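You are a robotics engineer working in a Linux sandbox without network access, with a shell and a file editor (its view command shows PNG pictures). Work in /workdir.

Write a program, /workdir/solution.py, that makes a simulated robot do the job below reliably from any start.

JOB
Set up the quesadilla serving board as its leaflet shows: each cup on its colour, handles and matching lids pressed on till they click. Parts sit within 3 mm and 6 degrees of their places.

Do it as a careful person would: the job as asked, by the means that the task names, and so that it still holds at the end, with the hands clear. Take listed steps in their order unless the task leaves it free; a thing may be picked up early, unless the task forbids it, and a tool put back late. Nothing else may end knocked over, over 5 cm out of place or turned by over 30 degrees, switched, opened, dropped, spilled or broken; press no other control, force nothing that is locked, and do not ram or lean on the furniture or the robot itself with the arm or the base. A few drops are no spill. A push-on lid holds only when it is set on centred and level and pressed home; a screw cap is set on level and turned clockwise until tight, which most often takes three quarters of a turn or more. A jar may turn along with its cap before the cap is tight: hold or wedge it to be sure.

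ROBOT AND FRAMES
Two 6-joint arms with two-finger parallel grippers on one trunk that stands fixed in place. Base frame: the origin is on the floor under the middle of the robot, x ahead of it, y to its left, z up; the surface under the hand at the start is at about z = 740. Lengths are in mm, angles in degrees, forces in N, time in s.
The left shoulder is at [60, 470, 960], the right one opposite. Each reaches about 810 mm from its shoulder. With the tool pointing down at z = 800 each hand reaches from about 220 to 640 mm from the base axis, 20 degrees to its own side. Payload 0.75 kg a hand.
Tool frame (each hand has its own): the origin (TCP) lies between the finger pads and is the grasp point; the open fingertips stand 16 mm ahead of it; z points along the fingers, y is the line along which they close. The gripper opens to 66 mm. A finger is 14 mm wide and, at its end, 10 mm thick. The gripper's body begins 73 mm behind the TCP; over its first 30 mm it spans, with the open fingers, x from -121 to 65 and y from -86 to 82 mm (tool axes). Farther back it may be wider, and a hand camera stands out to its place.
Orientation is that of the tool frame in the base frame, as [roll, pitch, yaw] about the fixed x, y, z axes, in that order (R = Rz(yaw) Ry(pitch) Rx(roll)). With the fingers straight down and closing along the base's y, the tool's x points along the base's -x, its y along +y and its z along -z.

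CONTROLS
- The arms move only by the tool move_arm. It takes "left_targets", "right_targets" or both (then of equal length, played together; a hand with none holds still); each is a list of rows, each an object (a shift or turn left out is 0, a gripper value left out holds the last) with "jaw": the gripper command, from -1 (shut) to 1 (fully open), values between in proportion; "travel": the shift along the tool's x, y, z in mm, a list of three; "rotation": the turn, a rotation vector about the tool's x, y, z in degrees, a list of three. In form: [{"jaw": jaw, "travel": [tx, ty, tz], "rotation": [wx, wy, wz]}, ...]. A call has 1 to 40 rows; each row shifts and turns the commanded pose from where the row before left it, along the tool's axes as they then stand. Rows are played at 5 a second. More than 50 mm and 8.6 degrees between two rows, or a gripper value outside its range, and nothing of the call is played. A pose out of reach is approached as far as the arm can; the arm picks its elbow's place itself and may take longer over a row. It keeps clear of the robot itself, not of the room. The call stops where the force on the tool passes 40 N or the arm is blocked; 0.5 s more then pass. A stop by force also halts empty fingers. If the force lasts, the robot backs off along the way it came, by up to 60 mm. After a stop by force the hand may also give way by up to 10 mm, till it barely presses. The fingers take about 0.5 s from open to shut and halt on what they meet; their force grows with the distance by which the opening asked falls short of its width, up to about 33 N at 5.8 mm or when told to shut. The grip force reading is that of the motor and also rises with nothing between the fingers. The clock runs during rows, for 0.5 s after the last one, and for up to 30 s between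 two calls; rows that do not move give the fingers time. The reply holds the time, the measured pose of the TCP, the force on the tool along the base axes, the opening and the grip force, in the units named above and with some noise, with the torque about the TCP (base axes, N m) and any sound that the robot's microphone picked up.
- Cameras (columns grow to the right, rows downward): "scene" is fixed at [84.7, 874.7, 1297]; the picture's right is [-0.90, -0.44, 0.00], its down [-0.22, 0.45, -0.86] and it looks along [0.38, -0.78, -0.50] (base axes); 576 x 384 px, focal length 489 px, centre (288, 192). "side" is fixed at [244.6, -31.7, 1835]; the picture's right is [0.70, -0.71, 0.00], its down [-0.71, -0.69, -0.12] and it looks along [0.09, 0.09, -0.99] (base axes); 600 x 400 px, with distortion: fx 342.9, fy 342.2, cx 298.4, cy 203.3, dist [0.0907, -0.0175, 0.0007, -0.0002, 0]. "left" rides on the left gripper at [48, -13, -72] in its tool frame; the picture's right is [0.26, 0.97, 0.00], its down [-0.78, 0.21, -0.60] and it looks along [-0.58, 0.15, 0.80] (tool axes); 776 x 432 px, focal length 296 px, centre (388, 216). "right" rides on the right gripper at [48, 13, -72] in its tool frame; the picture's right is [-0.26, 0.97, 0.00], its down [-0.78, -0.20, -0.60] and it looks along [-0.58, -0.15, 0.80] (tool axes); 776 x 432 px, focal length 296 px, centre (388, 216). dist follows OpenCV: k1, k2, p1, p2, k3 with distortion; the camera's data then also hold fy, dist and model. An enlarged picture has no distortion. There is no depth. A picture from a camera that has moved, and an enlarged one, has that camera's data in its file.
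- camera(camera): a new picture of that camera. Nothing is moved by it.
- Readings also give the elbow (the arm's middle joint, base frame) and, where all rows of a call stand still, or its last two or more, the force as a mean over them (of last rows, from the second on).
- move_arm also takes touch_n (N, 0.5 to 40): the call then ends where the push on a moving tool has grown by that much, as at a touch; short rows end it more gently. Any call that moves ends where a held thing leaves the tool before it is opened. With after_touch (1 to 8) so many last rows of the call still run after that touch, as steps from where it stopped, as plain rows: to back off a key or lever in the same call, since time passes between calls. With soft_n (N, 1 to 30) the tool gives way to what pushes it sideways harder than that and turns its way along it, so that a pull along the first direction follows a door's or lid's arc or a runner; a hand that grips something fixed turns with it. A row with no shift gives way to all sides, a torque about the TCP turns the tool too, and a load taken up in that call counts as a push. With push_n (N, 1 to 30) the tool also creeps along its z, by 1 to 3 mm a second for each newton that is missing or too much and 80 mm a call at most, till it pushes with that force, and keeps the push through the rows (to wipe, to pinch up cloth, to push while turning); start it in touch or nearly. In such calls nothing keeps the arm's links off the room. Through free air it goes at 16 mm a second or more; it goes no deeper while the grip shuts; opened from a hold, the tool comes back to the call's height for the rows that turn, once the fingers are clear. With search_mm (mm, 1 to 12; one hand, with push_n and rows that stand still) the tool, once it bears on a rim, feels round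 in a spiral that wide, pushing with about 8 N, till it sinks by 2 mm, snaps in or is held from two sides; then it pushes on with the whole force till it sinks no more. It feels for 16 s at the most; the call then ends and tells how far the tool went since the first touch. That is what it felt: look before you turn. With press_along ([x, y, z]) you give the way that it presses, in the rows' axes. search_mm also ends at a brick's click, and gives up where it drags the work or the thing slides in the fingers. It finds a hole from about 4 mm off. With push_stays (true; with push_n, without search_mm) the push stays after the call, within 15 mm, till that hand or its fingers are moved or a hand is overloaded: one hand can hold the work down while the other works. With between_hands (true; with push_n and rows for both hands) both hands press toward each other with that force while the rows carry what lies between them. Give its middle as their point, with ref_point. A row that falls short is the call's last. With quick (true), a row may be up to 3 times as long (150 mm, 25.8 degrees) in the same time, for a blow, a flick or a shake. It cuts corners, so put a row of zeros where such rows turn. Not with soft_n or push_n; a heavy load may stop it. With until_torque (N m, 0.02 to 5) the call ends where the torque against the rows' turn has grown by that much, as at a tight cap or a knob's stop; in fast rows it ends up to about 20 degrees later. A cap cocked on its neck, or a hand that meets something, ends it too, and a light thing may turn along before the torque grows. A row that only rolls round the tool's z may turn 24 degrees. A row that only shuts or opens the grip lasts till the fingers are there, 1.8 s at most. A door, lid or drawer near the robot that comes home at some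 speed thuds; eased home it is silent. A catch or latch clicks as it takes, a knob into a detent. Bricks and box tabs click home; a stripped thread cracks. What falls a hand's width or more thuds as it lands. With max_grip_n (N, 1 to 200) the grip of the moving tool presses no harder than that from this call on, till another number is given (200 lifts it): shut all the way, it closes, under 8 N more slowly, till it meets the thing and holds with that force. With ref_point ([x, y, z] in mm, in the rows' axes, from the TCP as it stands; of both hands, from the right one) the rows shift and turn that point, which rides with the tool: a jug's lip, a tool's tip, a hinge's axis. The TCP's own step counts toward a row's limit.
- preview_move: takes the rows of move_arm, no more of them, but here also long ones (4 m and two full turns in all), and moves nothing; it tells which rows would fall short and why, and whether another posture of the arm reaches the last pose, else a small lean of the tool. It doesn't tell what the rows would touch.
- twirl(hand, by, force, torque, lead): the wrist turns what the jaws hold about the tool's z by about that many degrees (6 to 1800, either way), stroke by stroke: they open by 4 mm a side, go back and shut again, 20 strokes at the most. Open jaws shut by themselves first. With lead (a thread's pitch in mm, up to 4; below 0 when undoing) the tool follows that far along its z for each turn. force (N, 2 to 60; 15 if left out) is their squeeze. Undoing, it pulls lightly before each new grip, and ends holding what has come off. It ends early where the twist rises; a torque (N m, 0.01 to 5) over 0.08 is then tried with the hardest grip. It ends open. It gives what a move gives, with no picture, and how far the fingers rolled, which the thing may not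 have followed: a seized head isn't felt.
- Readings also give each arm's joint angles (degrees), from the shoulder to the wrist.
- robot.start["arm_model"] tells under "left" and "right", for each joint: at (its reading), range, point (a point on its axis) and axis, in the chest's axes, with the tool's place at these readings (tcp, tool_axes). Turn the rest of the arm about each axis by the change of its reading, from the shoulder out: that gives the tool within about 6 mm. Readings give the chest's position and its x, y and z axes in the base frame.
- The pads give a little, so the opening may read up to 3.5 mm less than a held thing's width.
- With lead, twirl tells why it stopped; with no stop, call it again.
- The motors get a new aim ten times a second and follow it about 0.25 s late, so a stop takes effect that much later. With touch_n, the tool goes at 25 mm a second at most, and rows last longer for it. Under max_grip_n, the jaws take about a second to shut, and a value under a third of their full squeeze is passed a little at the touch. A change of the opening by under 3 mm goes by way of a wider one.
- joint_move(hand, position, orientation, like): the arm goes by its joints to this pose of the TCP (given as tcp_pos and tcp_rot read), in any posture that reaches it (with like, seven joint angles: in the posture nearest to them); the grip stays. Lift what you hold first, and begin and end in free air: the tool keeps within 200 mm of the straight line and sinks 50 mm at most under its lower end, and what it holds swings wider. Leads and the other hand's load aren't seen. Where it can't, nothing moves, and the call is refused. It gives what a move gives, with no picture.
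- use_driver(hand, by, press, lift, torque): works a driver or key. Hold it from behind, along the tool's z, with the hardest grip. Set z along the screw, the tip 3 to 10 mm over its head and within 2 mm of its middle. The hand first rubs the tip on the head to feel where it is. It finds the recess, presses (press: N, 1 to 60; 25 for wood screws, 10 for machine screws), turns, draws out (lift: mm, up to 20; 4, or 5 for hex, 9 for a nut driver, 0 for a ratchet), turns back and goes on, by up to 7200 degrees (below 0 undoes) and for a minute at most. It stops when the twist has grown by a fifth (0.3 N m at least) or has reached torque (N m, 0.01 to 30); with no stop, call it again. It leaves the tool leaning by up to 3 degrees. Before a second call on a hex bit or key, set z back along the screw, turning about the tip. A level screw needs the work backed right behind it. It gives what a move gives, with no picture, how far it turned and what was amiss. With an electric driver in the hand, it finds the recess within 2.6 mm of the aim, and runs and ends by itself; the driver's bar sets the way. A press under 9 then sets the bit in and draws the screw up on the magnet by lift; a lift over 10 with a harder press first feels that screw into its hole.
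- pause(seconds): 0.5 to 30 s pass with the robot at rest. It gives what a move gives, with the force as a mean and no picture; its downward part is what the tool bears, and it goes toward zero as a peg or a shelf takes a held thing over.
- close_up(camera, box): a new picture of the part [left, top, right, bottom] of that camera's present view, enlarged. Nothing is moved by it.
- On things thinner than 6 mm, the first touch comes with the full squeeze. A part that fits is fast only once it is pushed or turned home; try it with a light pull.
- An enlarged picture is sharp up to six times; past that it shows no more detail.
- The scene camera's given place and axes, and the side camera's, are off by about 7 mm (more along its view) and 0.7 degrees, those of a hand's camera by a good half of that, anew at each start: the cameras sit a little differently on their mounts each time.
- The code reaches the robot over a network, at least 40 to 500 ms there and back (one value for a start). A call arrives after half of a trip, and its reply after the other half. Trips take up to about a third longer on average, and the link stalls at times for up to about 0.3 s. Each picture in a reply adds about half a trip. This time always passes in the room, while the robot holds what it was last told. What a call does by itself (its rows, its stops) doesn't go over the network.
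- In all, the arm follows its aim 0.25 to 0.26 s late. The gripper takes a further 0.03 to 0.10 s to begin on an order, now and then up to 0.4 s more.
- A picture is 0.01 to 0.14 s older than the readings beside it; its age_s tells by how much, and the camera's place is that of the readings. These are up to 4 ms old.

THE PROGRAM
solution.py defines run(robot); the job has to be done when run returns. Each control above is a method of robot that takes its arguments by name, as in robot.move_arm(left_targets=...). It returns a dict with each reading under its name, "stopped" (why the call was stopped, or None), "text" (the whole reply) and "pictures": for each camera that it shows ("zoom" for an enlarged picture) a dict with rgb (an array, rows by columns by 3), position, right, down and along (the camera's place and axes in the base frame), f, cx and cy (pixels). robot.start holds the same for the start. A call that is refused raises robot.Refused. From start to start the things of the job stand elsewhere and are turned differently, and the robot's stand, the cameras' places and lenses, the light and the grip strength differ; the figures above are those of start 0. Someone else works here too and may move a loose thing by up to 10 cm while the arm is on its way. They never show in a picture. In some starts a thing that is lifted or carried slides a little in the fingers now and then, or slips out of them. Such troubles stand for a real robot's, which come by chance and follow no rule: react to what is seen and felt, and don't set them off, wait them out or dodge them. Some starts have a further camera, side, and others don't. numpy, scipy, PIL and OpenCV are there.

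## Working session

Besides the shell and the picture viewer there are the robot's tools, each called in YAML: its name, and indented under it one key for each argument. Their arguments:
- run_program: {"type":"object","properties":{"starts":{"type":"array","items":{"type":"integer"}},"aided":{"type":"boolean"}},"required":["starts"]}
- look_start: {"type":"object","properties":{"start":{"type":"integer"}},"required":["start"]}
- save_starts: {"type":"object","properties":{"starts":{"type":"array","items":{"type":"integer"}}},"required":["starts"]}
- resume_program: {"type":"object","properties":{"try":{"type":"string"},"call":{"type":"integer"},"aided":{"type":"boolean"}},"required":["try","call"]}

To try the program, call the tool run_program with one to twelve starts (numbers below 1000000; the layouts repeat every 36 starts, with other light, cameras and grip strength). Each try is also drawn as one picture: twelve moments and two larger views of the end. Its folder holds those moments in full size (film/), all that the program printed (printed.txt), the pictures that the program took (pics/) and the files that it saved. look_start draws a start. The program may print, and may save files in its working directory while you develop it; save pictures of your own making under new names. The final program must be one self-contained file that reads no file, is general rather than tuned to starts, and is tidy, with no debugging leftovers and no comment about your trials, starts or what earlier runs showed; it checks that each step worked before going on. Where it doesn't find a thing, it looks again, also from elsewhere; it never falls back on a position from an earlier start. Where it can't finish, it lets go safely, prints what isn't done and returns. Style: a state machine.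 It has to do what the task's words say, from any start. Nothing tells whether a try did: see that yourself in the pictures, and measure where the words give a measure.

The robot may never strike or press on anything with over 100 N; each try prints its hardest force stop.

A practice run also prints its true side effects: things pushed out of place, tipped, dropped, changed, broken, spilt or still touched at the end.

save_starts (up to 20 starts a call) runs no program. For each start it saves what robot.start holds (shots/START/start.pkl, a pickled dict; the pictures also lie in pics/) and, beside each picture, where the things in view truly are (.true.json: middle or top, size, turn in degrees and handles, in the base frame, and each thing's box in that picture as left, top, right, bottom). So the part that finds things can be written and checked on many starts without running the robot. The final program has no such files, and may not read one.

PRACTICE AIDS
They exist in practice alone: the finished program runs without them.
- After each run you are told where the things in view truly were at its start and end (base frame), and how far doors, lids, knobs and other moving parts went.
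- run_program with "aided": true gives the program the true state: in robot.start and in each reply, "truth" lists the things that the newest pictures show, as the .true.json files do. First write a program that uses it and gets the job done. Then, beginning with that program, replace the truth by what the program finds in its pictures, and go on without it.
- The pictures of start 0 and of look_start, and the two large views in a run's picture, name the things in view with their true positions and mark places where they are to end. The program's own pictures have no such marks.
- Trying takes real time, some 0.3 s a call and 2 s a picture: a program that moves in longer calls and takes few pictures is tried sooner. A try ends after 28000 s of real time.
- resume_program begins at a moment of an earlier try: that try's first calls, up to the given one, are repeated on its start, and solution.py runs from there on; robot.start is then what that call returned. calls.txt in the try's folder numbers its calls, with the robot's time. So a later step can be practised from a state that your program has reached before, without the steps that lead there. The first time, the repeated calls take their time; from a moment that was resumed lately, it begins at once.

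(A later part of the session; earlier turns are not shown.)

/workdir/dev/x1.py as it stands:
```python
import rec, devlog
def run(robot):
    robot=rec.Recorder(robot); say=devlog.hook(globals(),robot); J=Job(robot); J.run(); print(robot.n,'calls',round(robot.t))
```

```bash
cd /workdir/dev; wc -l p*.py x1.py; cat p1_geom.py
```

```text
  447 p1_geom.py
  148 p2_shapes.py
  205 p3_seeing.py
  189 p4_arm.py
  103 p5_plan.py
   84 p6_world.py
  366 p7_job.py
    3 x1.py
 1545 total
import collections
import enum
import functools

import cv2
import numpy as np
from scipy.optimize import least_squares
from scipy.spatial import ConvexHull
from scipy.spatial.transform import Rotation

# ---------------------------------------------------------------- geometry (mm, degrees)

RAD = np.pi / 180
UP = np.array([0.0, 0.0, 1.0])
DOWN = np.diag([-1.0, 1.0, -1.0])


def rot(vector):
    return Rotation.from_rotvec(np.asarray(vector, float) * RAD).as_matrix()


def rotvec(R):
    return Rotation.from_matrix(R[..., :3, :3]).as_rotvec() / RAD


def turn(axis, angle):
    """The 4x4 turn about coordinate axis 0, 1 or 2."""
    T, c, s = np.eye(4), np.cos(angle * RAD), np.sin(angle * RAD)
    i, j = (axis + 1) % 3, (axis + 2) % 3
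    T[i, i], T[i, j], T[j, i], T[j, j] = c, -s, s, c
    return T


def pose(R=None, p=(0, 0, 0)):
    T = np.eye(4)
    if R is not None:
        T[:3, :3] = R
    T[:3, 3] = p
    return T


def shift(x=0.0, y=0.0, z=0.0):
    return pose(None, (x, y, z))


def flat(x, y, z, yaw=0.0):
    return shift(x, y, z) @ turn(2, yaw)


def inv(T):
    return pose(T[:3, :3].T, -T[:3, :3].T @ T[:3, 3])


def apply(T, points):
    return np.asarray(points, float) @ T[:3, :3].T + T[:3, 3]


def nudge(T, d):
    """T shifted by d[:3] and turned by d[3:], both in its own axes."""
    return T @ pose(rot(d[3:]), d[:3])


def offset(A, B):
    """The nudge that takes A to B."""
    D = inv(A) @ B
    return np.r_[D[:3, 3], rotvec(D)]


def yaw_of(T):
    return np.arctan2(T[1, 0], T[0, 0]) / RAD


def lean_of(T):
    return np.arccos(np.clip(T[2, 2], -1, 1)) / RAD


def norm(v):
    return float(np.linalg.norm(v))


def apart(A, B):
    return norm((A - B)[:2, 3])


def unit(v):
    return v / (np.linalg.norm(v, axis=-1, keepdims=True) + 1e-12)


# ---------------------------------------------------------------- arm kinematics

HANDS = ("left", "right")
SIDE = {"left": 1, "right": -1}
SHOULDER = {hand: np.array([60.0, 470.0 * SIDE[hand], 960.0]) for hand in HANDS}
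UPPER_ARM, FOREARM, HAND_LENGTH = 305.85, 300.0, 199.7
REACH = 597.0


def forward(hand, q):
    T = pose(None, SHOULDER[hand]) @ turn(2, q[0]) @ turn(1, q[1]) @ shift(UPPER_ARM)
    T = T @ turn(1, q[2]) @ shift(FOREARM) @ turn(0, q[3]) @ turn(1, q[4]) @ turn(0, q[5])
    return T @ shift(HAND_LENGTH) @ turn(1, 90)


def wrist(hand, T):
    """The wrist's centre, seen from the shoulder."""
    return T[..., :3, 3] - HAND_LENGTH * T[..., :3, 2] - SHOULDER[hand]


def inverse(hand, T):
    w = wrist(hand, T)
    cos = np.clip((w @ w - UPPER_ARM ** 2 - FOREARM ** 2) / (2 * UPPER_ARM * FOREARM), -1, 1)
    elbow = np.arccos(cos)
    pitch = -np.arctan2(w[2], norm(w[:2])) - np.arctan2(FOREARM * np.sin(elbow), UPPER_ARM + FOREARM * cos)
    q = np.array([np.arctan2(w[1], w[0]), pitch, elbow]) / RAD
    M = (turn(2, q[0]) @ turn(1, q[1] + q[2])).T @ pose(T[:3, :3]) @ turn(1, -90)
    rest = [np.arctan2(M[1, 0], -M[2, 0]), np.arccos(np.clip(M[0, 0], -1, 1)), np.arctan2(M[0, 1], M[0, 2])]
    return np.r_[q, np.array(rest) / RAD]


def nominal_mount(hand):
    """The hand camera's frame (right, down, along) in the tool frame, before calibration."""
    s = SIDE[hand]
    U, _, V = np.linalg.svd([[0.256 * s, -0.7757, -0.5768], [0.9667, 0.2054 * s, 0.1528 * s], [0, -0.5966, 0.8024]])
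    return pose(U @ V, (48.2, -12.8 * s, -72.6))


# ---------------------------------------------------------------- shapes

class Solid:
    """A convex piece: its corners, its planes, and samples along its edges."""

    def __init__(self, points, step=2.0, drawn=True):
        points = np.asarray(points, float)
        hull = ConvexHull(points)
        self.corners = points[hull.vertices]
        self.planes = np.unique(hull.equations.round(4), axis=0)
        self.centre = (self.corners.min(0) + self.corners.max(0)) / 2
        self.radius = np.linalg.norm(self.corners - self.centre, axis=1).max()
        rows = []
        for i, facet in enumerate(hull.simplices if drawn else []):
            for k, j in enumerate(hull.neighbors[i]):
                n1, n2 = hull.equations[i, :3], hull.equations[j, :3]
                if j > i and n1 @ n2 < 0.9995:
                    a, b = points[np.delete(facet, k)]
                    count = max(1, round(norm(b - a) / step))
                    rows += [np.r_[a + (b - a) * (m + 0.5) / count, unit(b - a), n1, n2, norm(b - a) / count / step]
                             for m in range(count)]
        self.edges = np.array(rows).reshape(-1, 13)
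        self.struts = points[np.vstack([hull.simplices[:, :2], hull.simplices[:, 1:], hull.simplices[:, ::2]])]

    def depth(self, points):
        """How far each point lies outside (negative: inside), by the nearest plane."""
        return (points @ self.planes[:, :3].T + self.planes[:, 3]).max(1)

    def hides(self, eye, points, margin):
        """Which points are hidden from the eye by this piece, grown by the margin."""
        rays = points - eye
        along = np.clip(rays @ (self.centre - eye) / (rays * rays).sum(1), 0, 1)
        near = np.linalg.norm(eye + along[:, None] * rays - self.centre, axis=1) < self.radius + margin + 1
        if near.any():
            start = self.planes[:, :3] @ eye + self.planes[:, 3] - margin
            slope = rays[near] @ self.planes[:, :3].T
            t = -start / np.where(np.abs(slope) < 1e-9, 1e-9, slope)
            enter = np.where(slope < 0, t, 0).max(1)
            near[near] = enter < np.where(slope >= 0, t, 1).min(1).clip(None, 1)
        return near


def box(x0, x1, y0, y1, z0, z1):
    return np.array([(x, y, z) for x in (x0, x1) for y in (y0, y1) for z in (z0, z1)], float)


def ring(radius, count):
    a = np.arange(count) * 2 * np.pi / count
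    return np.c_[radius * np.cos(a), radius * np.sin(a), 0 * a]


def lathe(profile, sides=32, x=0.0, y=0.0):
    a = np.arange(sides) * 2 * np.pi / sides
    grow = 2 / (1 + np.cos(np.pi / sides))
    return np.vstack([np.c_[x + r * grow * np.cos(a), y + r * grow * np.sin(a), z + 0 * a] for r, z in profile])


def slab(outline, thickness):
    """An outline in the x-z plane, thickened along y."""
    return np.array([(x, y, z) for x, z in outline for y in (-thickness / 2, thickness / 2)], float)


def loop(points, step, contrast=(0, 0, 0), weight=1.0, trim=0.0):
    """Marks along a closed outline on a level face: place, tangent, inward way, contrast, weight."""
    points, rows = np.asarray(points, float), []
    for a, b in zip(points, np.roll(points, -1, 0)):
        length, t = norm(b - a), unit(b - a)
        count = max(1, round((length - 2 * trim) / step))
        rows += [np.r_[a + t * (trim + (length - 2 * trim) * (m + 0.5) / count), t, np.cross(UP, t), contrast, weight]
                 for m in range(count)]
    return np.array(rows)


def circle(x, y, z, r, step, contrast=(0, 0, 0), weight=1.0):
    sides = max(8, round(2 * np.pi * r / step))
    a = np.arange(sides) * 2 * np.pi / sides
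    r = r / np.cos(np.pi / sides)
    return loop(np.c_[x + r * np.cos(a), y + r * np.sin(a), z + 0 * a], 1e3, contrast, weight)


class Shape:
    """Convex pieces with drawn marks on them. The contrast of an edge is the way in which the
    colour features change when going inward across it; all zero if that isn't known."""

    def __init__(self, solids, marks=(), contrast=(0, 0, 0), crease=0.5):
        self.solids, self.contrast, self.crease = solids, np.array(contrast, float), crease
        self.marks = np.vstack(marks) if len(marks) else np.zeros((0, 13))
        self.corners = np.vstack([s.corners for s in solids])

    def skin(self):
        """Points on the surface, about 3 mm apart along the edges."""
        points = np.vstack([np.linspace(a, b, 2 + int(norm(b - a) / 3)) for s in self.solids for a, b in s.struts])
        return points[np.unique(np.floor(points / 3), axis=0, return_index=True)[1]]

    def hides(self, eye, points, margin):
        hidden = np.zeros(len(points), bool)
        for solid in self.solids:
            hidden |= solid.hides(eye, points, margin)
        return hidden

    def seen_marks(self, eye):
        marks = self.marks[self.marks[:, 2] < eye[2]]
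        return marks[~self.hides(eye, marks[:, :3], -0.3)]

    def outline(self, eye):
        """All edge samples that can be seen from the eye, in the form of marks."""
        found = [self.seen_marks(eye)]
        for solid in self.solids:
            E = solid.edges
            front1, front2 = (((eye - E[:, :3]) * E[:, k:k + 3]).sum(1) > 0 for k in (6, 9))
            rim = front1 != front2
            keep = rim | (front1 & front2 & ((E[:, 6:9] * E[:, 9:12]).sum(1) < 0.6) & (self.crease > 0))
            E, rim = E[keep], rim[keep]
            seen, backed = np.ones(len(E), bool), np.zeros(len(E), bool)
            beyond = E[:, :3] + 100 * unit(E[:, :3] - eye)
            for other in self.solids:
                if other is not solid and len(E):
                    seen &= ~other.hides(eye, E[:, :3], 0.2)
                    backed |= other.hides(eye, beyond, 0.0)
            free = rim & ~backed
            marks = np.c_[E[:, :6], -(E[:, 6:9] + E[:, 9:12]), free[:, None] * self.contrast,
                          E[:, 12] * np.where(free, 1.0, self.crease)]
            found.append(marks[seen & (marks[:, 12] > 0)])
        return np.vstack(found)


class Group:
    """Shapes that stand fixed to each other, each with its pose in the group's frame."""

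    def __init__(self, members):
        self.members = members
        self.corners = np.vstack([apply(T, shape.corners) for shape, T in members])

    def outline(self, eye):
        found = []
        for i, (shape, T) in enumerate(self.members):
            marks = shape.outline(apply(inv(T), eye))
            marks = np.c_[apply(T, marks[:, :3]), marks[:, 3:6] @ T[:3, :3].T, marks[:, 6:9] @ T[:3, :3].T, marks[:, 9:]]
            found.append(np.c_[marks, np.full(len(marks), i)])
        marks = np.vstack(found)
        for i, (shape, T) in enumerate(self.members):
            back = inv(T)
            marks = marks[~shape.hides(apply(back, eye), apply(back, marks[:, :3]), 0.3) | (marks[:, 13] == i)]
        return marks[:, :13]


# ---------------------------------------------------------------- pictures and model fitting

def camera_frame(picture):
    U, _, V = np.linalg.svd(np.array([picture["right"], picture["down"], picture["along"]]).T)
    return pose(U @ V, picture["position"])


class View:
    """A picture with its camera frame and its colour features (brightness, redness, yellowness)."""

    def __init__(self, picture, frame, blockers=()):
        self.frame, self.blockers = frame, list(blockers)
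        self.f, self.centre = picture["f"], np.array([picture["cx"], picture["cy"]]) - 0.5
        rgb = picture["rgb"].astype(np.float32)
        self.size = np.array(rgb.shape[1::-1])
        self.rgb = rgb / max(np.percentile(rgb[::4, ::4].mean(2), 88), 8.0)
        log = np.log(self.rgb + 0.06)
        light = 2 * np.sqrt(self.rgb @ np.float32([0.3, 0.59, 0.11]) + 0.01)
        self.features = np.dstack([light, 0.7 * (log[..., 0] - log[..., 1]), 0.7 * (log[..., 1] - log[..., 2])])
        self.blurred, self.classes = {}, {}

    @property
    def eye(self):
        return self.frame[:3, 3]

    def smooth(self, sigma):
        sigma = round(sigma, 1)
        if sigma not in self.blurred:
            self.blurred[sigma] = cv2.GaussianBlur(self.features, (0, 0), sigma)
        return self.blurred[sigma]

    def free(self):
        """The pixels that no blocker covers."""
        mask = np.ones(self.size[::-1], np.uint8)
        for shape, T in self.blockers:
            for solid in shape.solids:
                corners = apply(T, solid.corners)
                if ((corners - self.eye) @ self.frame[:3, 2]).max() > 0:
                    hull = cv2.convexHull(self.project(corners).clip(-3e4, 3e4).astype(np.int32))
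                    cv2.fillConvexPoly(mask, hull, 0)
        return cv2.erode(mask, np.ones((7, 7)))

    def project(self, points):
        X = apply(inv(self.frame), points)
        return self.centre + self.f * X[..., :2] / np.maximum(X[..., 2:], 1.0)

    def cast(self, pixels, z):
        """Where the rays through the pixels meet the level plane at height z."""
        pixels = np.asarray(pixels, float)
        rays = np.c_[(pixels - self.centre) / self.f, np.ones(len(pixels))] @ self.frame[:3, :3].T
        return self.eye + rays * ((z - self.eye[2]) / np.minimum(rays[:, 2], -1e-3))[:, None]

    def sees(self, points, blockers=(), margin=1.5):
        uv = self.project(points)
        seen = ((uv > 3) & (uv < self.size - 4)).all(1) & ((points - self.eye) @ self.frame[:3, 2] > 15)
        for shape, T in self.blockers + list(blockers):
            if seen.any():
                back = inv(T)
                seen[seen] = ~shape.hides(apply(back, self.eye), apply(back, points[seen]), margin)
        return seen

    def sample(self, pixels, sigma=0.6):
        return cv2.remap(self.smooth(sigma), np.atleast_3d(pixels).astype(np.float32), None, cv2.INTER_LINEAR,
                         borderMode=cv2.BORDER_REPLICATE)


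class Edges:
    """The edges that a shape at a pose should show in a view, and how they move when it is nudged."""

    def __init__(self, view, shape, T, blockers):
        marks = shape.outline(apply(inv(T), view.eye))
        self.total = marks[:, 12].sum()
        marks = marks[view.sees(apply(T, marks[:, :3]), blockers)]
        self.view, self.marks, self.contrast = view, marks, marks[:, 9:12]
        M = inv(view.frame) @ T
        X, R = apply(M, marks[:, :3]), M[:3, :3]
        self.uv = view.centre + view.f * X[:, :2] / X[:, 2:]
        tangent = marks[:, 3:6] @ R.T
        tangent = tangent[:, :2] - X[:, :2] / X[:, 2:] * tangent[:, 2:]
        self.weight = marks[:, 12] * np.clip(1.5 * np.linalg.norm(tangent, axis=1), 0, 1)
        self.tangent = unit(tangent)
        normal = self.tangent[:, ::-1] * (1, -1)
        slope = np.c_[normal, -(normal * X[:, :2]).sum(1) / X[:, 2]] * (view.f / X[:, 2:]) @ R
        inward = np.where((slope * marks[:, 6:9]).sum(1) < 0, -1.0, 1.0)[:, None]
        self.normal, slope = normal * inward, slope * inward
        self.jacobian = np.c_[slope, np.cross(marks[:, :3], slope) * RAD]

    def responses(self, half, step):
        """Edge strength along each sample's normal, at 2 * half + 1 places."""
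        k = np.arange(-half - 1, half + 2) * step
        line = self.uv[:, None] + k[None, :, None] * self.normal[:, None]
        along = 1.3 * step * self.tangent[:, None]
        values = sum(self.view.sample(line + s * along, 0.6 * step) for s in (-1, 0, 1)) / 3
        change = (values[:, 2:] - values[:, :-2]) / 2
        strength = np.linalg.norm(change, axis=2)
        signed = (change * self.contrast[:, None]).sum(2)
        known = self.contrast.any(1)[:, None]
        inside = ((line > 0) & (line < self.view.size - 1)).all(2)[:, 1:-1]
        return np.where(known, np.sqrt(np.clip(signed, 0, None) * strength), strength) * inside


class Fit:
    """A fitted pose with its support (share of the seen edges found) and its information matrix."""

    def __init__(self, T, support=0.0, seen=0.0, share=0.0, information=None):
        self.T, self.support, self.seen, self.share = T, support, seen, share
        self.information = np.zeros((6, 6)) if information is None else information


def search(edges, spread, start, rng):
    """The best nudge (in standard deviations) over whole response profiles, by cross-entropy search."""
    moves = np.hstack([e.jacobian.T for e in edges]).T @ spread
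    step = float(np.clip(np.percentile(np.linalg.norm(moves, axis=1), 80) / 8, 1.0, 6.0))
    half = 30
    table = np.vstack([e.responses(half, step) for e in edges])
    table = table / (table + 0.04)
    table = (table - table.mean(1, keepdims=True)) * np.concatenate([e.weight for e in edges])[:, None]
    table[:, [0, -1]] = 0
    pick = rng.permutation(len(table))[:350]
    table, moves = table[pick].astype(np.float32), (moves[pick] / step).astype(np.float32)
    rows = np.arange(len(table)) * table.shape[1]
    scale = np.abs(table).max(1).sum() + 1e-6

    def score(z):
        index = np.clip(z.astype(np.float32) @ moves.T + (half + 0.5), 0, 2 * half).astype(np.int32)
        return table.ravel()[index + rows].sum(1) / scale - 0.006 * ((z + start) ** 2).sum(1)

    n = spread.shape[1]
    z = np.vstack([np.zeros(n), rng.normal(size=(4000, n)) * rng.choice([0.4, 0.9, 1.4], (4000, 1)) - start])
    for width in (0.35, 0.2, 0.12, 0.07, 0.04):
        elite = z[np.argsort(-score(z))[:24]]
        z = np.vstack([elite, np.repeat(elite, 30, 0) + rng.normal(size=(720, n)) * width])
    return z[np.argmax(score(z))], step


def track(views, shape, T, sigma, blockers=(), coarse=True):
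    """Fits a shape to one or more views. sigma holds the prior's standard deviations of a nudge
    of T, or is a matrix whose columns are such nudges."""
    sigma = np.asarray(sigma, float)
    spread = np.diag(sigma)[:, sigma > 0] if sigma.ndim == 1 else sigma
    z, rng, step = np.zeros(spread.shape[1]), np.random.default_rng(0), 1.0

    def edges_now():
        found = [Edges(view, shape, nudge(T, spread @ z), blockers) for view in views]
        return [e for e in found if len(e.uv)]

    for narrow in (1.0, 0.35) if coarse else ():
        edges = edges_now()
        if sum(len(e.uv) for e in edges) < 8:
            return Fit(T)
        dz, step = search(edges, spread * narrow, z * (narrow == 1), rng)
        z = z + dz * narrow
    for half, step in ((4, min(max(step, 1.5), 3.0)), (4, 1.0), (3, 1.0)):
        edges = edges_now()
        if sum(len(e.uv) for e in edges) < 8:
            return Fit(T)
        table = np.vstack([e.responses(half, step) for e in edges])
        rows = np.arange(len(table))
        peak = (table * np.exp(-0.5 * (np.arange(-half, half + 1) / half) ** 2))[:, 1:-1].argmax(1) + 1
        a, b, c = table[rows, peak - 1], table[rows, peak], table[rows, peak + 1]
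        found = (peak - half + np.clip((a - c) / (2 * (a - 2 * b + c) - 1e-9), -1, 1)) * step
        weight = np.concatenate([e.weight for e in edges])
        quality = b ** 2 / (b ** 2 + 0.02 ** 2) * (b > 0.9 * np.maximum(a, c))
        J = np.vstack([e.jacobian for e in edges])
        A, dz = J @ spread, 0 * z
        for _ in range(6):
            agree = quality / (1 + ((found - A @ dz) / (0.45 * half * step)) ** 2) ** 2
            w = weight * agree * min(1.0, 60 / weight.sum())
            dz = np.linalg.solve(A.T @ (A * w[:, None]) + np.eye(len(z)), A.T @ (w * found) - z)
        z = z + dz
    seen = sum(e.marks[:, 12].sum() for e in edges)
    return Fit(nudge(T, spread @ z), float(weight @ agree / weight.sum()), float(weight.sum()),
               float(seen / sum(e.total for e in edges)), J.T @ (J * w[:, None]))
```

```bash
cd /workdir/dev; cat p2_shapes.py p3_seeing.py
```

```text
# ---------------------------------------------------------------- the things of the job

TABLE_Z, BOARD_Z = 740.0, 764.0
SLOTS = [-112.0 + 29 * k for k in range(5)]
WELL_U, HOLE_U, PEG_U, PEG_V = 54.0, 105.0, 143.0, 36.0
LANES = {"red": -63.0, "white": 0.0, "green": 63.0}
DARKER = (-1, 0, 0)
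TINT = {"red": (0, 1, 0), "white": (0.7, -0.5, -0.5), "green": (0, -1, 0)}


def rectangle(x0, x1, y0, y1, z=0.0):
    return [(x0, y0, z), (x1, y0, z), (x1, y1, z), (x0, y1, z)]


class BoardShape(Shape):
    """The board, with its origin in the middle of its top and x toward the wells."""

    def __init__(self):
        marks = [loop(rectangle(u - 3.6, u + 3.6, -25.6, 25.6), 3, DARKER, trim=1) for u in SLOTS]
        for colour, v in LANES.items():
            marks += [circle(WELL_U, v, -9.6, 14, 3, TINT[colour]), circle(WELL_U, v, 0, 24, 4, DARKER, 0.4),
                      circle(HOLE_U, v, 0, 4.8, 2, DARKER)]
        marks.append(loop(rectangle(-160, 160, -100, 100), 6, DARKER, 0.5, trim=2))
        super().__init__([Solid(box(-160, 160, -100, 100, -24, 0), drawn=False)], marks)

    def seen_marks(self, eye):
        place, inward = self.marks[:, :3], self.marks[:, 6:9]
        at_top = place + (eye - place) * (place[:, 2:] / (place[:, 2:] - eye[2]))
        sunk = (place[:, 2] < 0) & (np.linalg.norm((at_top - place - 14 * inward)[:, :2], axis=1) > 22.5)
        facing = ((eye - place) * inward).sum(1) < 0
        near_side = (self.marks[:, 12] == 0.5) & facing
        return self.marks[~(sunk | near_side)]


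def cup_shape(colour):
    wall, rim = Solid(lathe([(20.2, 0), (23.4, 18), (25.2, 31.5)]), drawn=False), lathe([(26, 31.5), (26, 33.1), (25.1, 34)])
    return Shape([wall, Solid(rim)], [circle(0, 0, 34, 22.6, 2, weight=0.7)], TINT[colour], 0.8)


def lid_shape(colour):
    return Shape([Solid(lathe([(26.3, 5.2), (26.3, 8.9), (25.6, 9.6)])), Solid(lathe([(7.3, 9.6), (7.3, 20)], 16), 1.5),
                  Solid(lathe([(8.1, 20), (8.1, 24), (7.1, 25)], 16), 1.5)], contrast=TINT[colour])


def rounded(x, z, radius, count=5):
    """A quarter circle that rounds the corner at (x, z)."""
    return [(x - radius + radius * np.cos(a), z - radius + radius * np.sin(a)) for a in np.linspace(0, np.pi / 2, count)]


def handle_shape():
    bar = np.vstack([box(-49.7 + 6.9 - y, 49.7 - 6.9 + y, -y, y, 32.3 - z, 32.3 + z) for y, z in rounded(6.9, 5.8, 3.5, 3)])
    posts = [Solid(lathe([(7.9, 0), (7.9, 26.5)], 16, x)) for x in (-PEG_V, PEG_V)]
    return Shape([Solid(bar)] + posts, contrast=DARKER, crease=0)


def divider_shape():
    plate = [(side * x, z) for side in (1, -1) for x, z in rounded(41, 45.8, 8) + [(41, 12)]]
    return Shape([Solid(slab(plate, 5.8)), Solid(box(-25, 25, -2.9, 2.9, 0, 12))], crease=0.7)


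def spoon_shape():
    return Shape([Solid(lathe([(4, 0), (4, 55.5)], 12), 1.5),
                  Solid(slab(ring(1, 20)[:, :2] * (11.7, 16.2) + (0, 67.8), 3.4), 1.5)], crease=0.7)


def quesadilla_shape():
    arc = ring(1, 24)[:13, :2] * (51.7, 47) + (0, 5)
    filling = [np.r_[a[0] + t * (b - a)[0], side * 4.7, a[1] + t * (b - a)[1], np.insert(unit(b - a), 1, 0), 0, -side, 0, 0, 0, 1, 1]
               for side in (1, -1) for a, b in zip(arc, arc[1:]) for t in (1 / 6, 3 / 6, 5 / 6)]
    return Shape([Solid(slab(list(arc) + [(49.7, 0), (-49.7, 0)], 15))], [np.array(filling)], crease=0)


FINGER_WEDGE = np.array([(x, y, 16.0) for x in (8.2, -1.7) for y in (0.1, 1.95)]
                        + [(x, y, -36.4) for x in (18.65, -20.7) for y in (5.4, 25.0)])
FINGER_ROOT = np.array([(x, y, z) for x, z, y0, y1 in ((18, -36, 5, 25), (-21, -36, 5, 25), (25, -46, 6, 30),
                                                       (28, -58, 6, 32), (25, -75, 6, 34), (-32, -60, 6, 32),
                                                       (-32, -75, 6, 34)) for y in (y0, y1)], float)
FINGERTIP = np.array([3.3, 0.0, 16.0])
FINGER = [Solid(FINGER_WEDGE), Solid(FINGER_ROOT)]
HAND_BODY = [Solid(box(*sides), drawn=False) for sides in ((-122, -30, -28, 28, -140, -92), (-32, 32, -86, 86, -115, -73),
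                                                           (30, 66, -32, 32, -105, -68), (-45, 45, -45, 45, -230, -110))]


@functools.lru_cache(maxsize=None)
def fingers(opening, drawn=False):
    return Shape([Solid((piece + (0, opening / 2, 0)) * (1, side, 1), 1.0, drawn and piece is FINGER_WEDGE)
                  for side in (1, -1) for piece in (FINGER_WEDGE, FINGER_ROOT)], contrast=DARKER, crease=0)


class Kind:
    """A sort of part. Its origin is the middle of its foot, and x is its long axis. It is gripped across y
    at grip_z, where it is so wide, with the jaws open by spare more; it enters its seat by depth."""

    def __init__(self, name, shape, colour=None, width=0.0, grip_z=0.0, spare=0.0, squeeze=0.0, depth=0.0, round_=False):
        self.name, self.shape, self.colour, self.round = name, shape, colour, round_
        self.title = f"{colour} {name}" if round_ else name
        self.width, self.grip_z, self.spare, self.squeeze, self.depth = width, grip_z, spare, squeeze, depth
        self.height = shape.corners[:, 2].max()
        self.turns = range(0, 360, 15) if round_ else (0, 180)


BOARD = Kind("board", BoardShape())
RACK = Kind("rack", Shape([Solid(box(-72.4, 72.4, -96.5, 48.7, 0, 18))], crease=0.7), "grey")
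HANDLE = Kind("handle", handle_shape(), "black", 14, 33, 18, 200, 10)
DIVIDER = Kind("divider", divider_shape(), None, 6, 32, 12, 200, 12)
SPOON = Kind("spoon", spoon_shape(), None, 3.4, 68, 16, 200, 14)
QUESADILLA = Kind("quesadilla", quesadilla_shape(), "orange", 15, 46, 10, 15, 34)
CUPS = {c: Kind("cup", cup_shape(c), c, 52, 29, 14, 20, 10, True) for c in LANES}
LIDS = {c: Kind("lid", lid_shape(c), c, 16, 19, 18, 200, 5.2, True) for c in LANES}
RACK_SEATS = ([(DIVIDER, flat(30 * k - 60, 0, 6, 90)) for k in range(5)]
              + [(SPOON, flat(50 * k - 50, -80, 4)) for k in range(3)])
LEAFLET_STEPS = [
    [(HANDLE, flat(u, 0, 0, 90)) for u in (-PEG_U, PEG_U)],
    [(DIVIDER, flat(u, 0, -12, 90)) for u in SLOTS],
    [(CUPS[c], flat(WELL_U, v, -10)) for c, v in LANES.items()],
    [(LIDS[c], flat(WELL_U, v, 18.8)) for c, v in LANES.items()],
    [(SPOON, flat(HOLE_U, v, -14)) for v in LANES.values()],
    [(QUESADILLA, flat(u + 14.5, 0, 0, 90)) for u in SLOTS[:4]],
]


class Thing:
    """Something in the room. If it stands in a carrier (the board, the rack or a hand), it moves with that."""

    def __init__(self, kind, local=None, carrier=None):
        self.kind, self.local, self.carrier = kind, local, carrier

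    @property
    def located(self):
        return self.local is not None and (self.carrier is None or self.carrier.located)

    @property
    def T(self):
        return self.carrier.T @ self.local if self.carrier else self.local

    def put(self, T, carrier=None):
        self.carrier, self.local = carrier, inv(carrier.T) @ T if carrier else T


class Seat:
    """A place on the board for a part. One that belongs to no step of the leaflet is a stop on the board's top."""

    def __init__(self, kind, local, step=None):
        self.kind, self.local, self.step = kind, local, step
        self.depth = 0.0 if step is None else kind.depth
        self.part, self.tries = None, 0


# ---------------------------------------------------------------- finding things

class Plan:
    """A level grid over a part of the table, onto which views are laid."""

    def __init__(self, x0, x1, y0, y1, cell):
        self.cell, self.corner = cell, np.array([x0, y0], float)
        self.y, self.x = np.mgrid[y0:y1:cell, x0:x1:cell]

    def lay(self, view, image, z):
        """The image as it lies on the plane at height z, and where that plane is in sight."""
        points = np.stack([self.x, self.y, z + 0 * self.x], -1)
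        pixels = view.project(points).astype(np.float32)
        ahead = (points - view.eye) @ view.frame[:3, 2] > 30
        free = cv2.remap(view.free, pixels, None, cv2.INTER_NEAREST, borderValue=0) * ahead
        return cv2.remap(image, pixels, None, cv2.INTER_LINEAR, borderMode=cv2.BORDER_REPLICATE), free.astype(np.float32)

    def correlate(self, maps, points, weights, yaw):
        """For each place of a turned pattern of points: the sum of the maps under them, with their weights."""
        cells = np.rint(apply(turn(2, yaw), points)[:, :2] / self.cell).astype(int)
        half = np.abs(cells).max()
        total = 0
        for image, weight in zip(maps, weights):
            kernel = np.zeros((2 * half + 1, 2 * half + 1), np.float32)
            np.add.at(kernel, (cells[:, 1] + half, cells[:, 0] + half), weight)
            total = total + cv2.filter2D(image, -1, kernel, borderType=cv2.BORDER_CONSTANT)
        return total

    def peaks(self, scores, yaws, z, count, apart):
        """The best poses in a stack of score maps, one for each yaw."""
        scores = np.array(scores)
        best, found = scores.max(0), []
        for _ in range(count):
            row, column = np.unravel_index(best.argmax(), best.shape)
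            x, y = self.x[row, column], self.y[row, column]
            found.append((float(best[row, column]), flat(x, y, z, yaws[scores[:, row, column].argmax()])))
            best[np.hypot(self.x - x, self.y - y) < apart] = -np.inf
        return found


def sweep_board(view, plan, yaws, marks):
    """Poses at which the board's marks match the slopes of brightness and redness in a view."""
    image, free = plan.lay(view, view.smooth(1.0), BOARD_Z - 2)
    image, free = cv2.GaussianBlur(image, (0, 0), 1.0), cv2.erode(free, np.ones((3, 3)))
    maps = []
    for channel in (0, 1):
        slope = [cv2.Sobel(image[..., channel], -1, *order) / 8 for order in ((1, 0), (0, 1))]
        maps += [s / (np.hypot(*slope) + 0.05) * free for s in slope]
    scores = []
    for yaw in yaws:
        inward = apply(turn(2, yaw), marks[:, 6:9])
        weights = [inward[:, axis] * marks[:, 9 + channel] * marks[:, 12] for channel in (0, 1) for axis in (0, 1)]
        scores.append(plan.correlate(maps, marks[:, :3], weights, yaw) / marks[:, 12].sum())
    return plan.peaks(scores, yaws, BOARD_Z, 4, 20)


def about(frame, T, sigma):
    """Nudges of T that amount to nudges of another frame with the given standard deviations."""
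    D = inv(frame) @ T
    R, p = D[:3, :3].T, D[:3, 3]
    swing = np.cross(np.eye(3), p).T * RAD
    return np.block([[R, R @ swing], [np.zeros((3, 3)), R]]) * np.asarray(sigma, float)


class Calibration:
    """What turns one arm's readings into true poses: joint offsets, a last small nudge, the camera's mount."""

    SPREAD = np.array([1.5, 1.5, 1.5, 2.5, 2.5, 2.5, 1.0, 1.0, 1.0, 0.3, 0.3, 0.3])

    def __init__(self, hand):
        self.hand, self.values, self.mount = hand, np.zeros(12), nominal_mount(hand)

    def true(self, reading, values=None):
        values = self.values if values is None else values
        return nudge(forward(self.hand, inverse(self.hand, reading) + values[:6]), values[6:])

    def reading(self, true):
        return forward(self.hand, inverse(self.hand, true @ inv(nudge(np.eye(4), self.values[6:]))) - self.values[:6])

    def view(self, picture, hand_shape):
        reading = camera_frame(picture) @ inv(nominal_mount(self.hand))
        tool = self.true(reading)
        view = View(picture, tool @ self.mount, [(hand_shape, tool)])
        view.reading, view.tool = reading, tool
        return view

    def fit_mount(self, picture, opening):
        """Finds the camera's place on the hand from the fingers' outline."""
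        nominal = nominal_mount(self.hand)
        fit = track([View(picture, nominal)], fingers(opening, True), np.eye(4), [4, 3, 4, 0.35, 0.35, 0.35])
        if fit.support > 0.65:
            self.mount = inv(fit.T) @ nominal
        return fit.support > 0.65


class Sighting:
    """The board's pose in a hand's tool frame, at a reading of that arm."""

    def __init__(self, calibration, view, fit):
        self.calibration, self.reading, self.board = calibration, view.reading, inv(view.tool) @ fit.T
        noise = about(view.tool, fit.T, [0.4, 0.4, 0.4, 0.12, 0.12, 0.12])
        covariance = np.linalg.inv(fit.information + 1e-4 * np.eye(6)) + noise @ noise.T
        self.whiten = np.linalg.cholesky(np.linalg.inv(covariance)).T


def calibrate(calibrations, sightings, board):
    """Adjusts both arms and the board's place to all sightings; returns the board and each sighting's misfit."""
    def misfits(x):
        placed = flat(x[0], x[1], BOARD_Z, x[2])
        values = {c: x[3 + 12 * i:15 + 12 * i] for i, c in enumerate(calibrations)}
        return np.array([s.whiten @ offset(s.calibration.true(s.reading, values[s.calibration]) @ s.board, placed)
                         for s in sightings])

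    spread = np.tile(Calibration.SPREAD, len(calibrations))
    start = np.concatenate([[board[0, 3], board[1, 3], yaw_of(board)]] + [c.values for c in calibrations])
    x = least_squares(lambda x: np.r_[misfits(x).ravel(), x[3:] / spread], start, xtol=1e-5, ftol=1e-5).x
    for i, calibration in enumerate(calibrations):
        calibration.values = x[3 + 12 * i:15 + 12 * i]
    return flat(x[0], x[1], BOARD_Z, x[2]), np.sqrt((misfits(x) ** 2).mean(1))


def ramp(value, zero, one):
    return np.clip((value - zero) / (one - zero), 0, 1)


def colours(view):
    """How well each pixel fits each of the things' colours, judged against the table's colour in that view."""
    if not view.classes:
        features = view.smooth(0.8)
        laid, free = Plan(280, 720, -520, 480, 6.0).lay(view, features, TABLE_Z)
        sample = laid[free > 0]
        if len(sample) > 100:
            sample = sample[(sample[:, 2] > 0.09) & (np.abs(sample[:, 1] - 0.13) < 0.14)
                            & (sample[:, 0] > 0.8 * np.percentile(sample[:, 0], 85))]
        table = np.median(sample, 0) if len(sample) > 60 else np.array([1.9, 0.14, 0.2])
        light, red, yellow = (features[..., 0] / table[0]) ** 2, features[..., 1] - table[1], features[..., 2] - table[2]
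        pale = ramp(yellow / table[2], -0.25, -0.55) * ramp(red, 0.08, 0.02) * ramp(red, -0.32, -0.24)
        view.classes = {
            "red": ramp(red, 0.3, 0.45) * ramp(yellow, 0.25, 0.1),
            "green": ramp(red, -0.14, -0.26) * ramp(yellow, -0.1, 0.02),
            "white": pale * ramp(light, 0.5, 0.75) * ramp(yellow, -0.42, -0.32),
            "grey": pale * ramp(light, 1.15, 0.95) * ramp(light, 0.2, 0.3) * ramp(red, -0.03, -0.09),
            "black": ramp(light, 0.45, 0.3) * ramp(np.abs(red + 0.08), 0.2, 0.12) * ramp(yellow, 0.02, -0.06),
            "orange": ramp(yellow / table[2], 0.6, 1.5) * ramp(red, -0.12, -0.04) * ramp(light, 0.25, 0.45),
        }
    return view.classes


def patch(x0, x1, y0, y1, step=4.0):
    return np.array([(x, y, 0) for x in np.arange(x0, x1 + 0.1, step) for y in np.arange(y0, y1 + 0.1, step)])


def bar(x0, x1, y):
    """Points along both sides of a part, from x0 to x1 on either end."""
    return np.array([(x * sx, y * sy, 0) for x in np.arange(x0, x1 + 0.1, 3) for sx in (1, -1) for sy in (1, -1)])


DISC = np.vstack([ring(6, 6), ring(13, 12), ring(20, 18)])
# For each sort of thing: the yaws to try, and level layers (height, points with its colour, points without).
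PATTERNS = {
    "cup": ((0,), [(28, DISC, ring(35, 30))]),
    "lid": ((0,), [(9, DISC, ring(33, 30))]),
    "handle": (range(0, 180, 8), [(35, bar(0, 45, 2), np.vstack([bar(0, 45, 17), bar(60, 66, 2)]))]),
    "quesadilla": (range(0, 180, 8), [(50, bar(0, 20, 1.5), bar(0, 20, 13)), (40, bar(28, 38, 1.5), bar(28, 38, 13)),
                                      (24, bar(44, 50, 1.5), bar(60, 66, 1.5))]),
    "rack": (range(0, 360, 6), [(18, np.vstack([patch(-66, 66, -92, -48), bar(66, 69, 0), bar(66, 69, 20)]),
                                 np.vstack([patch(-70, 70, -108, -104), patch(80, 84, -95, 45), patch(-84, -80, -95, 45),
                                            patch(-70, 70, 56, 60)]))]),
}


def mosaic(views, plan, colour, z):
    """How well the colour fits each cell of a level plane, by the views that see it best."""
    total, weight = 0, 1e-3
    for view in views:
        image, free = plan.lay(view, colours(view)[colour].astype(np.float32), z)
        height = view.eye[2] - z
        distance = np.sqrt((plan.x - view.eye[0]) ** 2 + (plan.y - view.eye[1]) ** 2 + height ** 2)
        quality = free * (height / distance) ** 4 * (300 / distance) ** 2
        total, weight = total + image * quality, weight + quality
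    return (total / weight).astype(np.float32)


def sweep_colour(views, plan, kind, count, floor=TABLE_Z):
    """The poses at which a thing's colour pattern fits best, with their scores."""
    yaws, layers = PATTERNS[kind.name]
    scores = 0
    for z, inside, outside in layers:
        image = mosaic(views, plan, kind.colour, floor + z)
        weights = np.r_[np.full(len(inside), 1 / len(inside)), np.full(len(outside), -1 / len(outside))] / len(layers)
        scores = scores + np.array([plan.correlate([image], np.vstack([inside, outside]), [weights], yaw) for yaw in yaws])
    return plan.peaks(scores, yaws, floor, count, 20)


def best_views(views, shape, T, count, blockers=()):
    """The views that show most of a shape, most closely and from above."""
    points = apply(T, shape.corners[::max(1, len(shape.corners) // 24)])

    def worth(view):
        ray = view.eye - points.mean(0)
        return view.sees(points, blockers).mean() ** 3 * (ray[2] / norm(ray)) / max(norm(ray), 150)
    ranked = sorted(((worth(view), i) for i, view in enumerate(views)), reverse=True)[:count]
    return [views[i] for value, i in ranked if value > 0.25 * ranked[0][0] and value > 1e-4]
```

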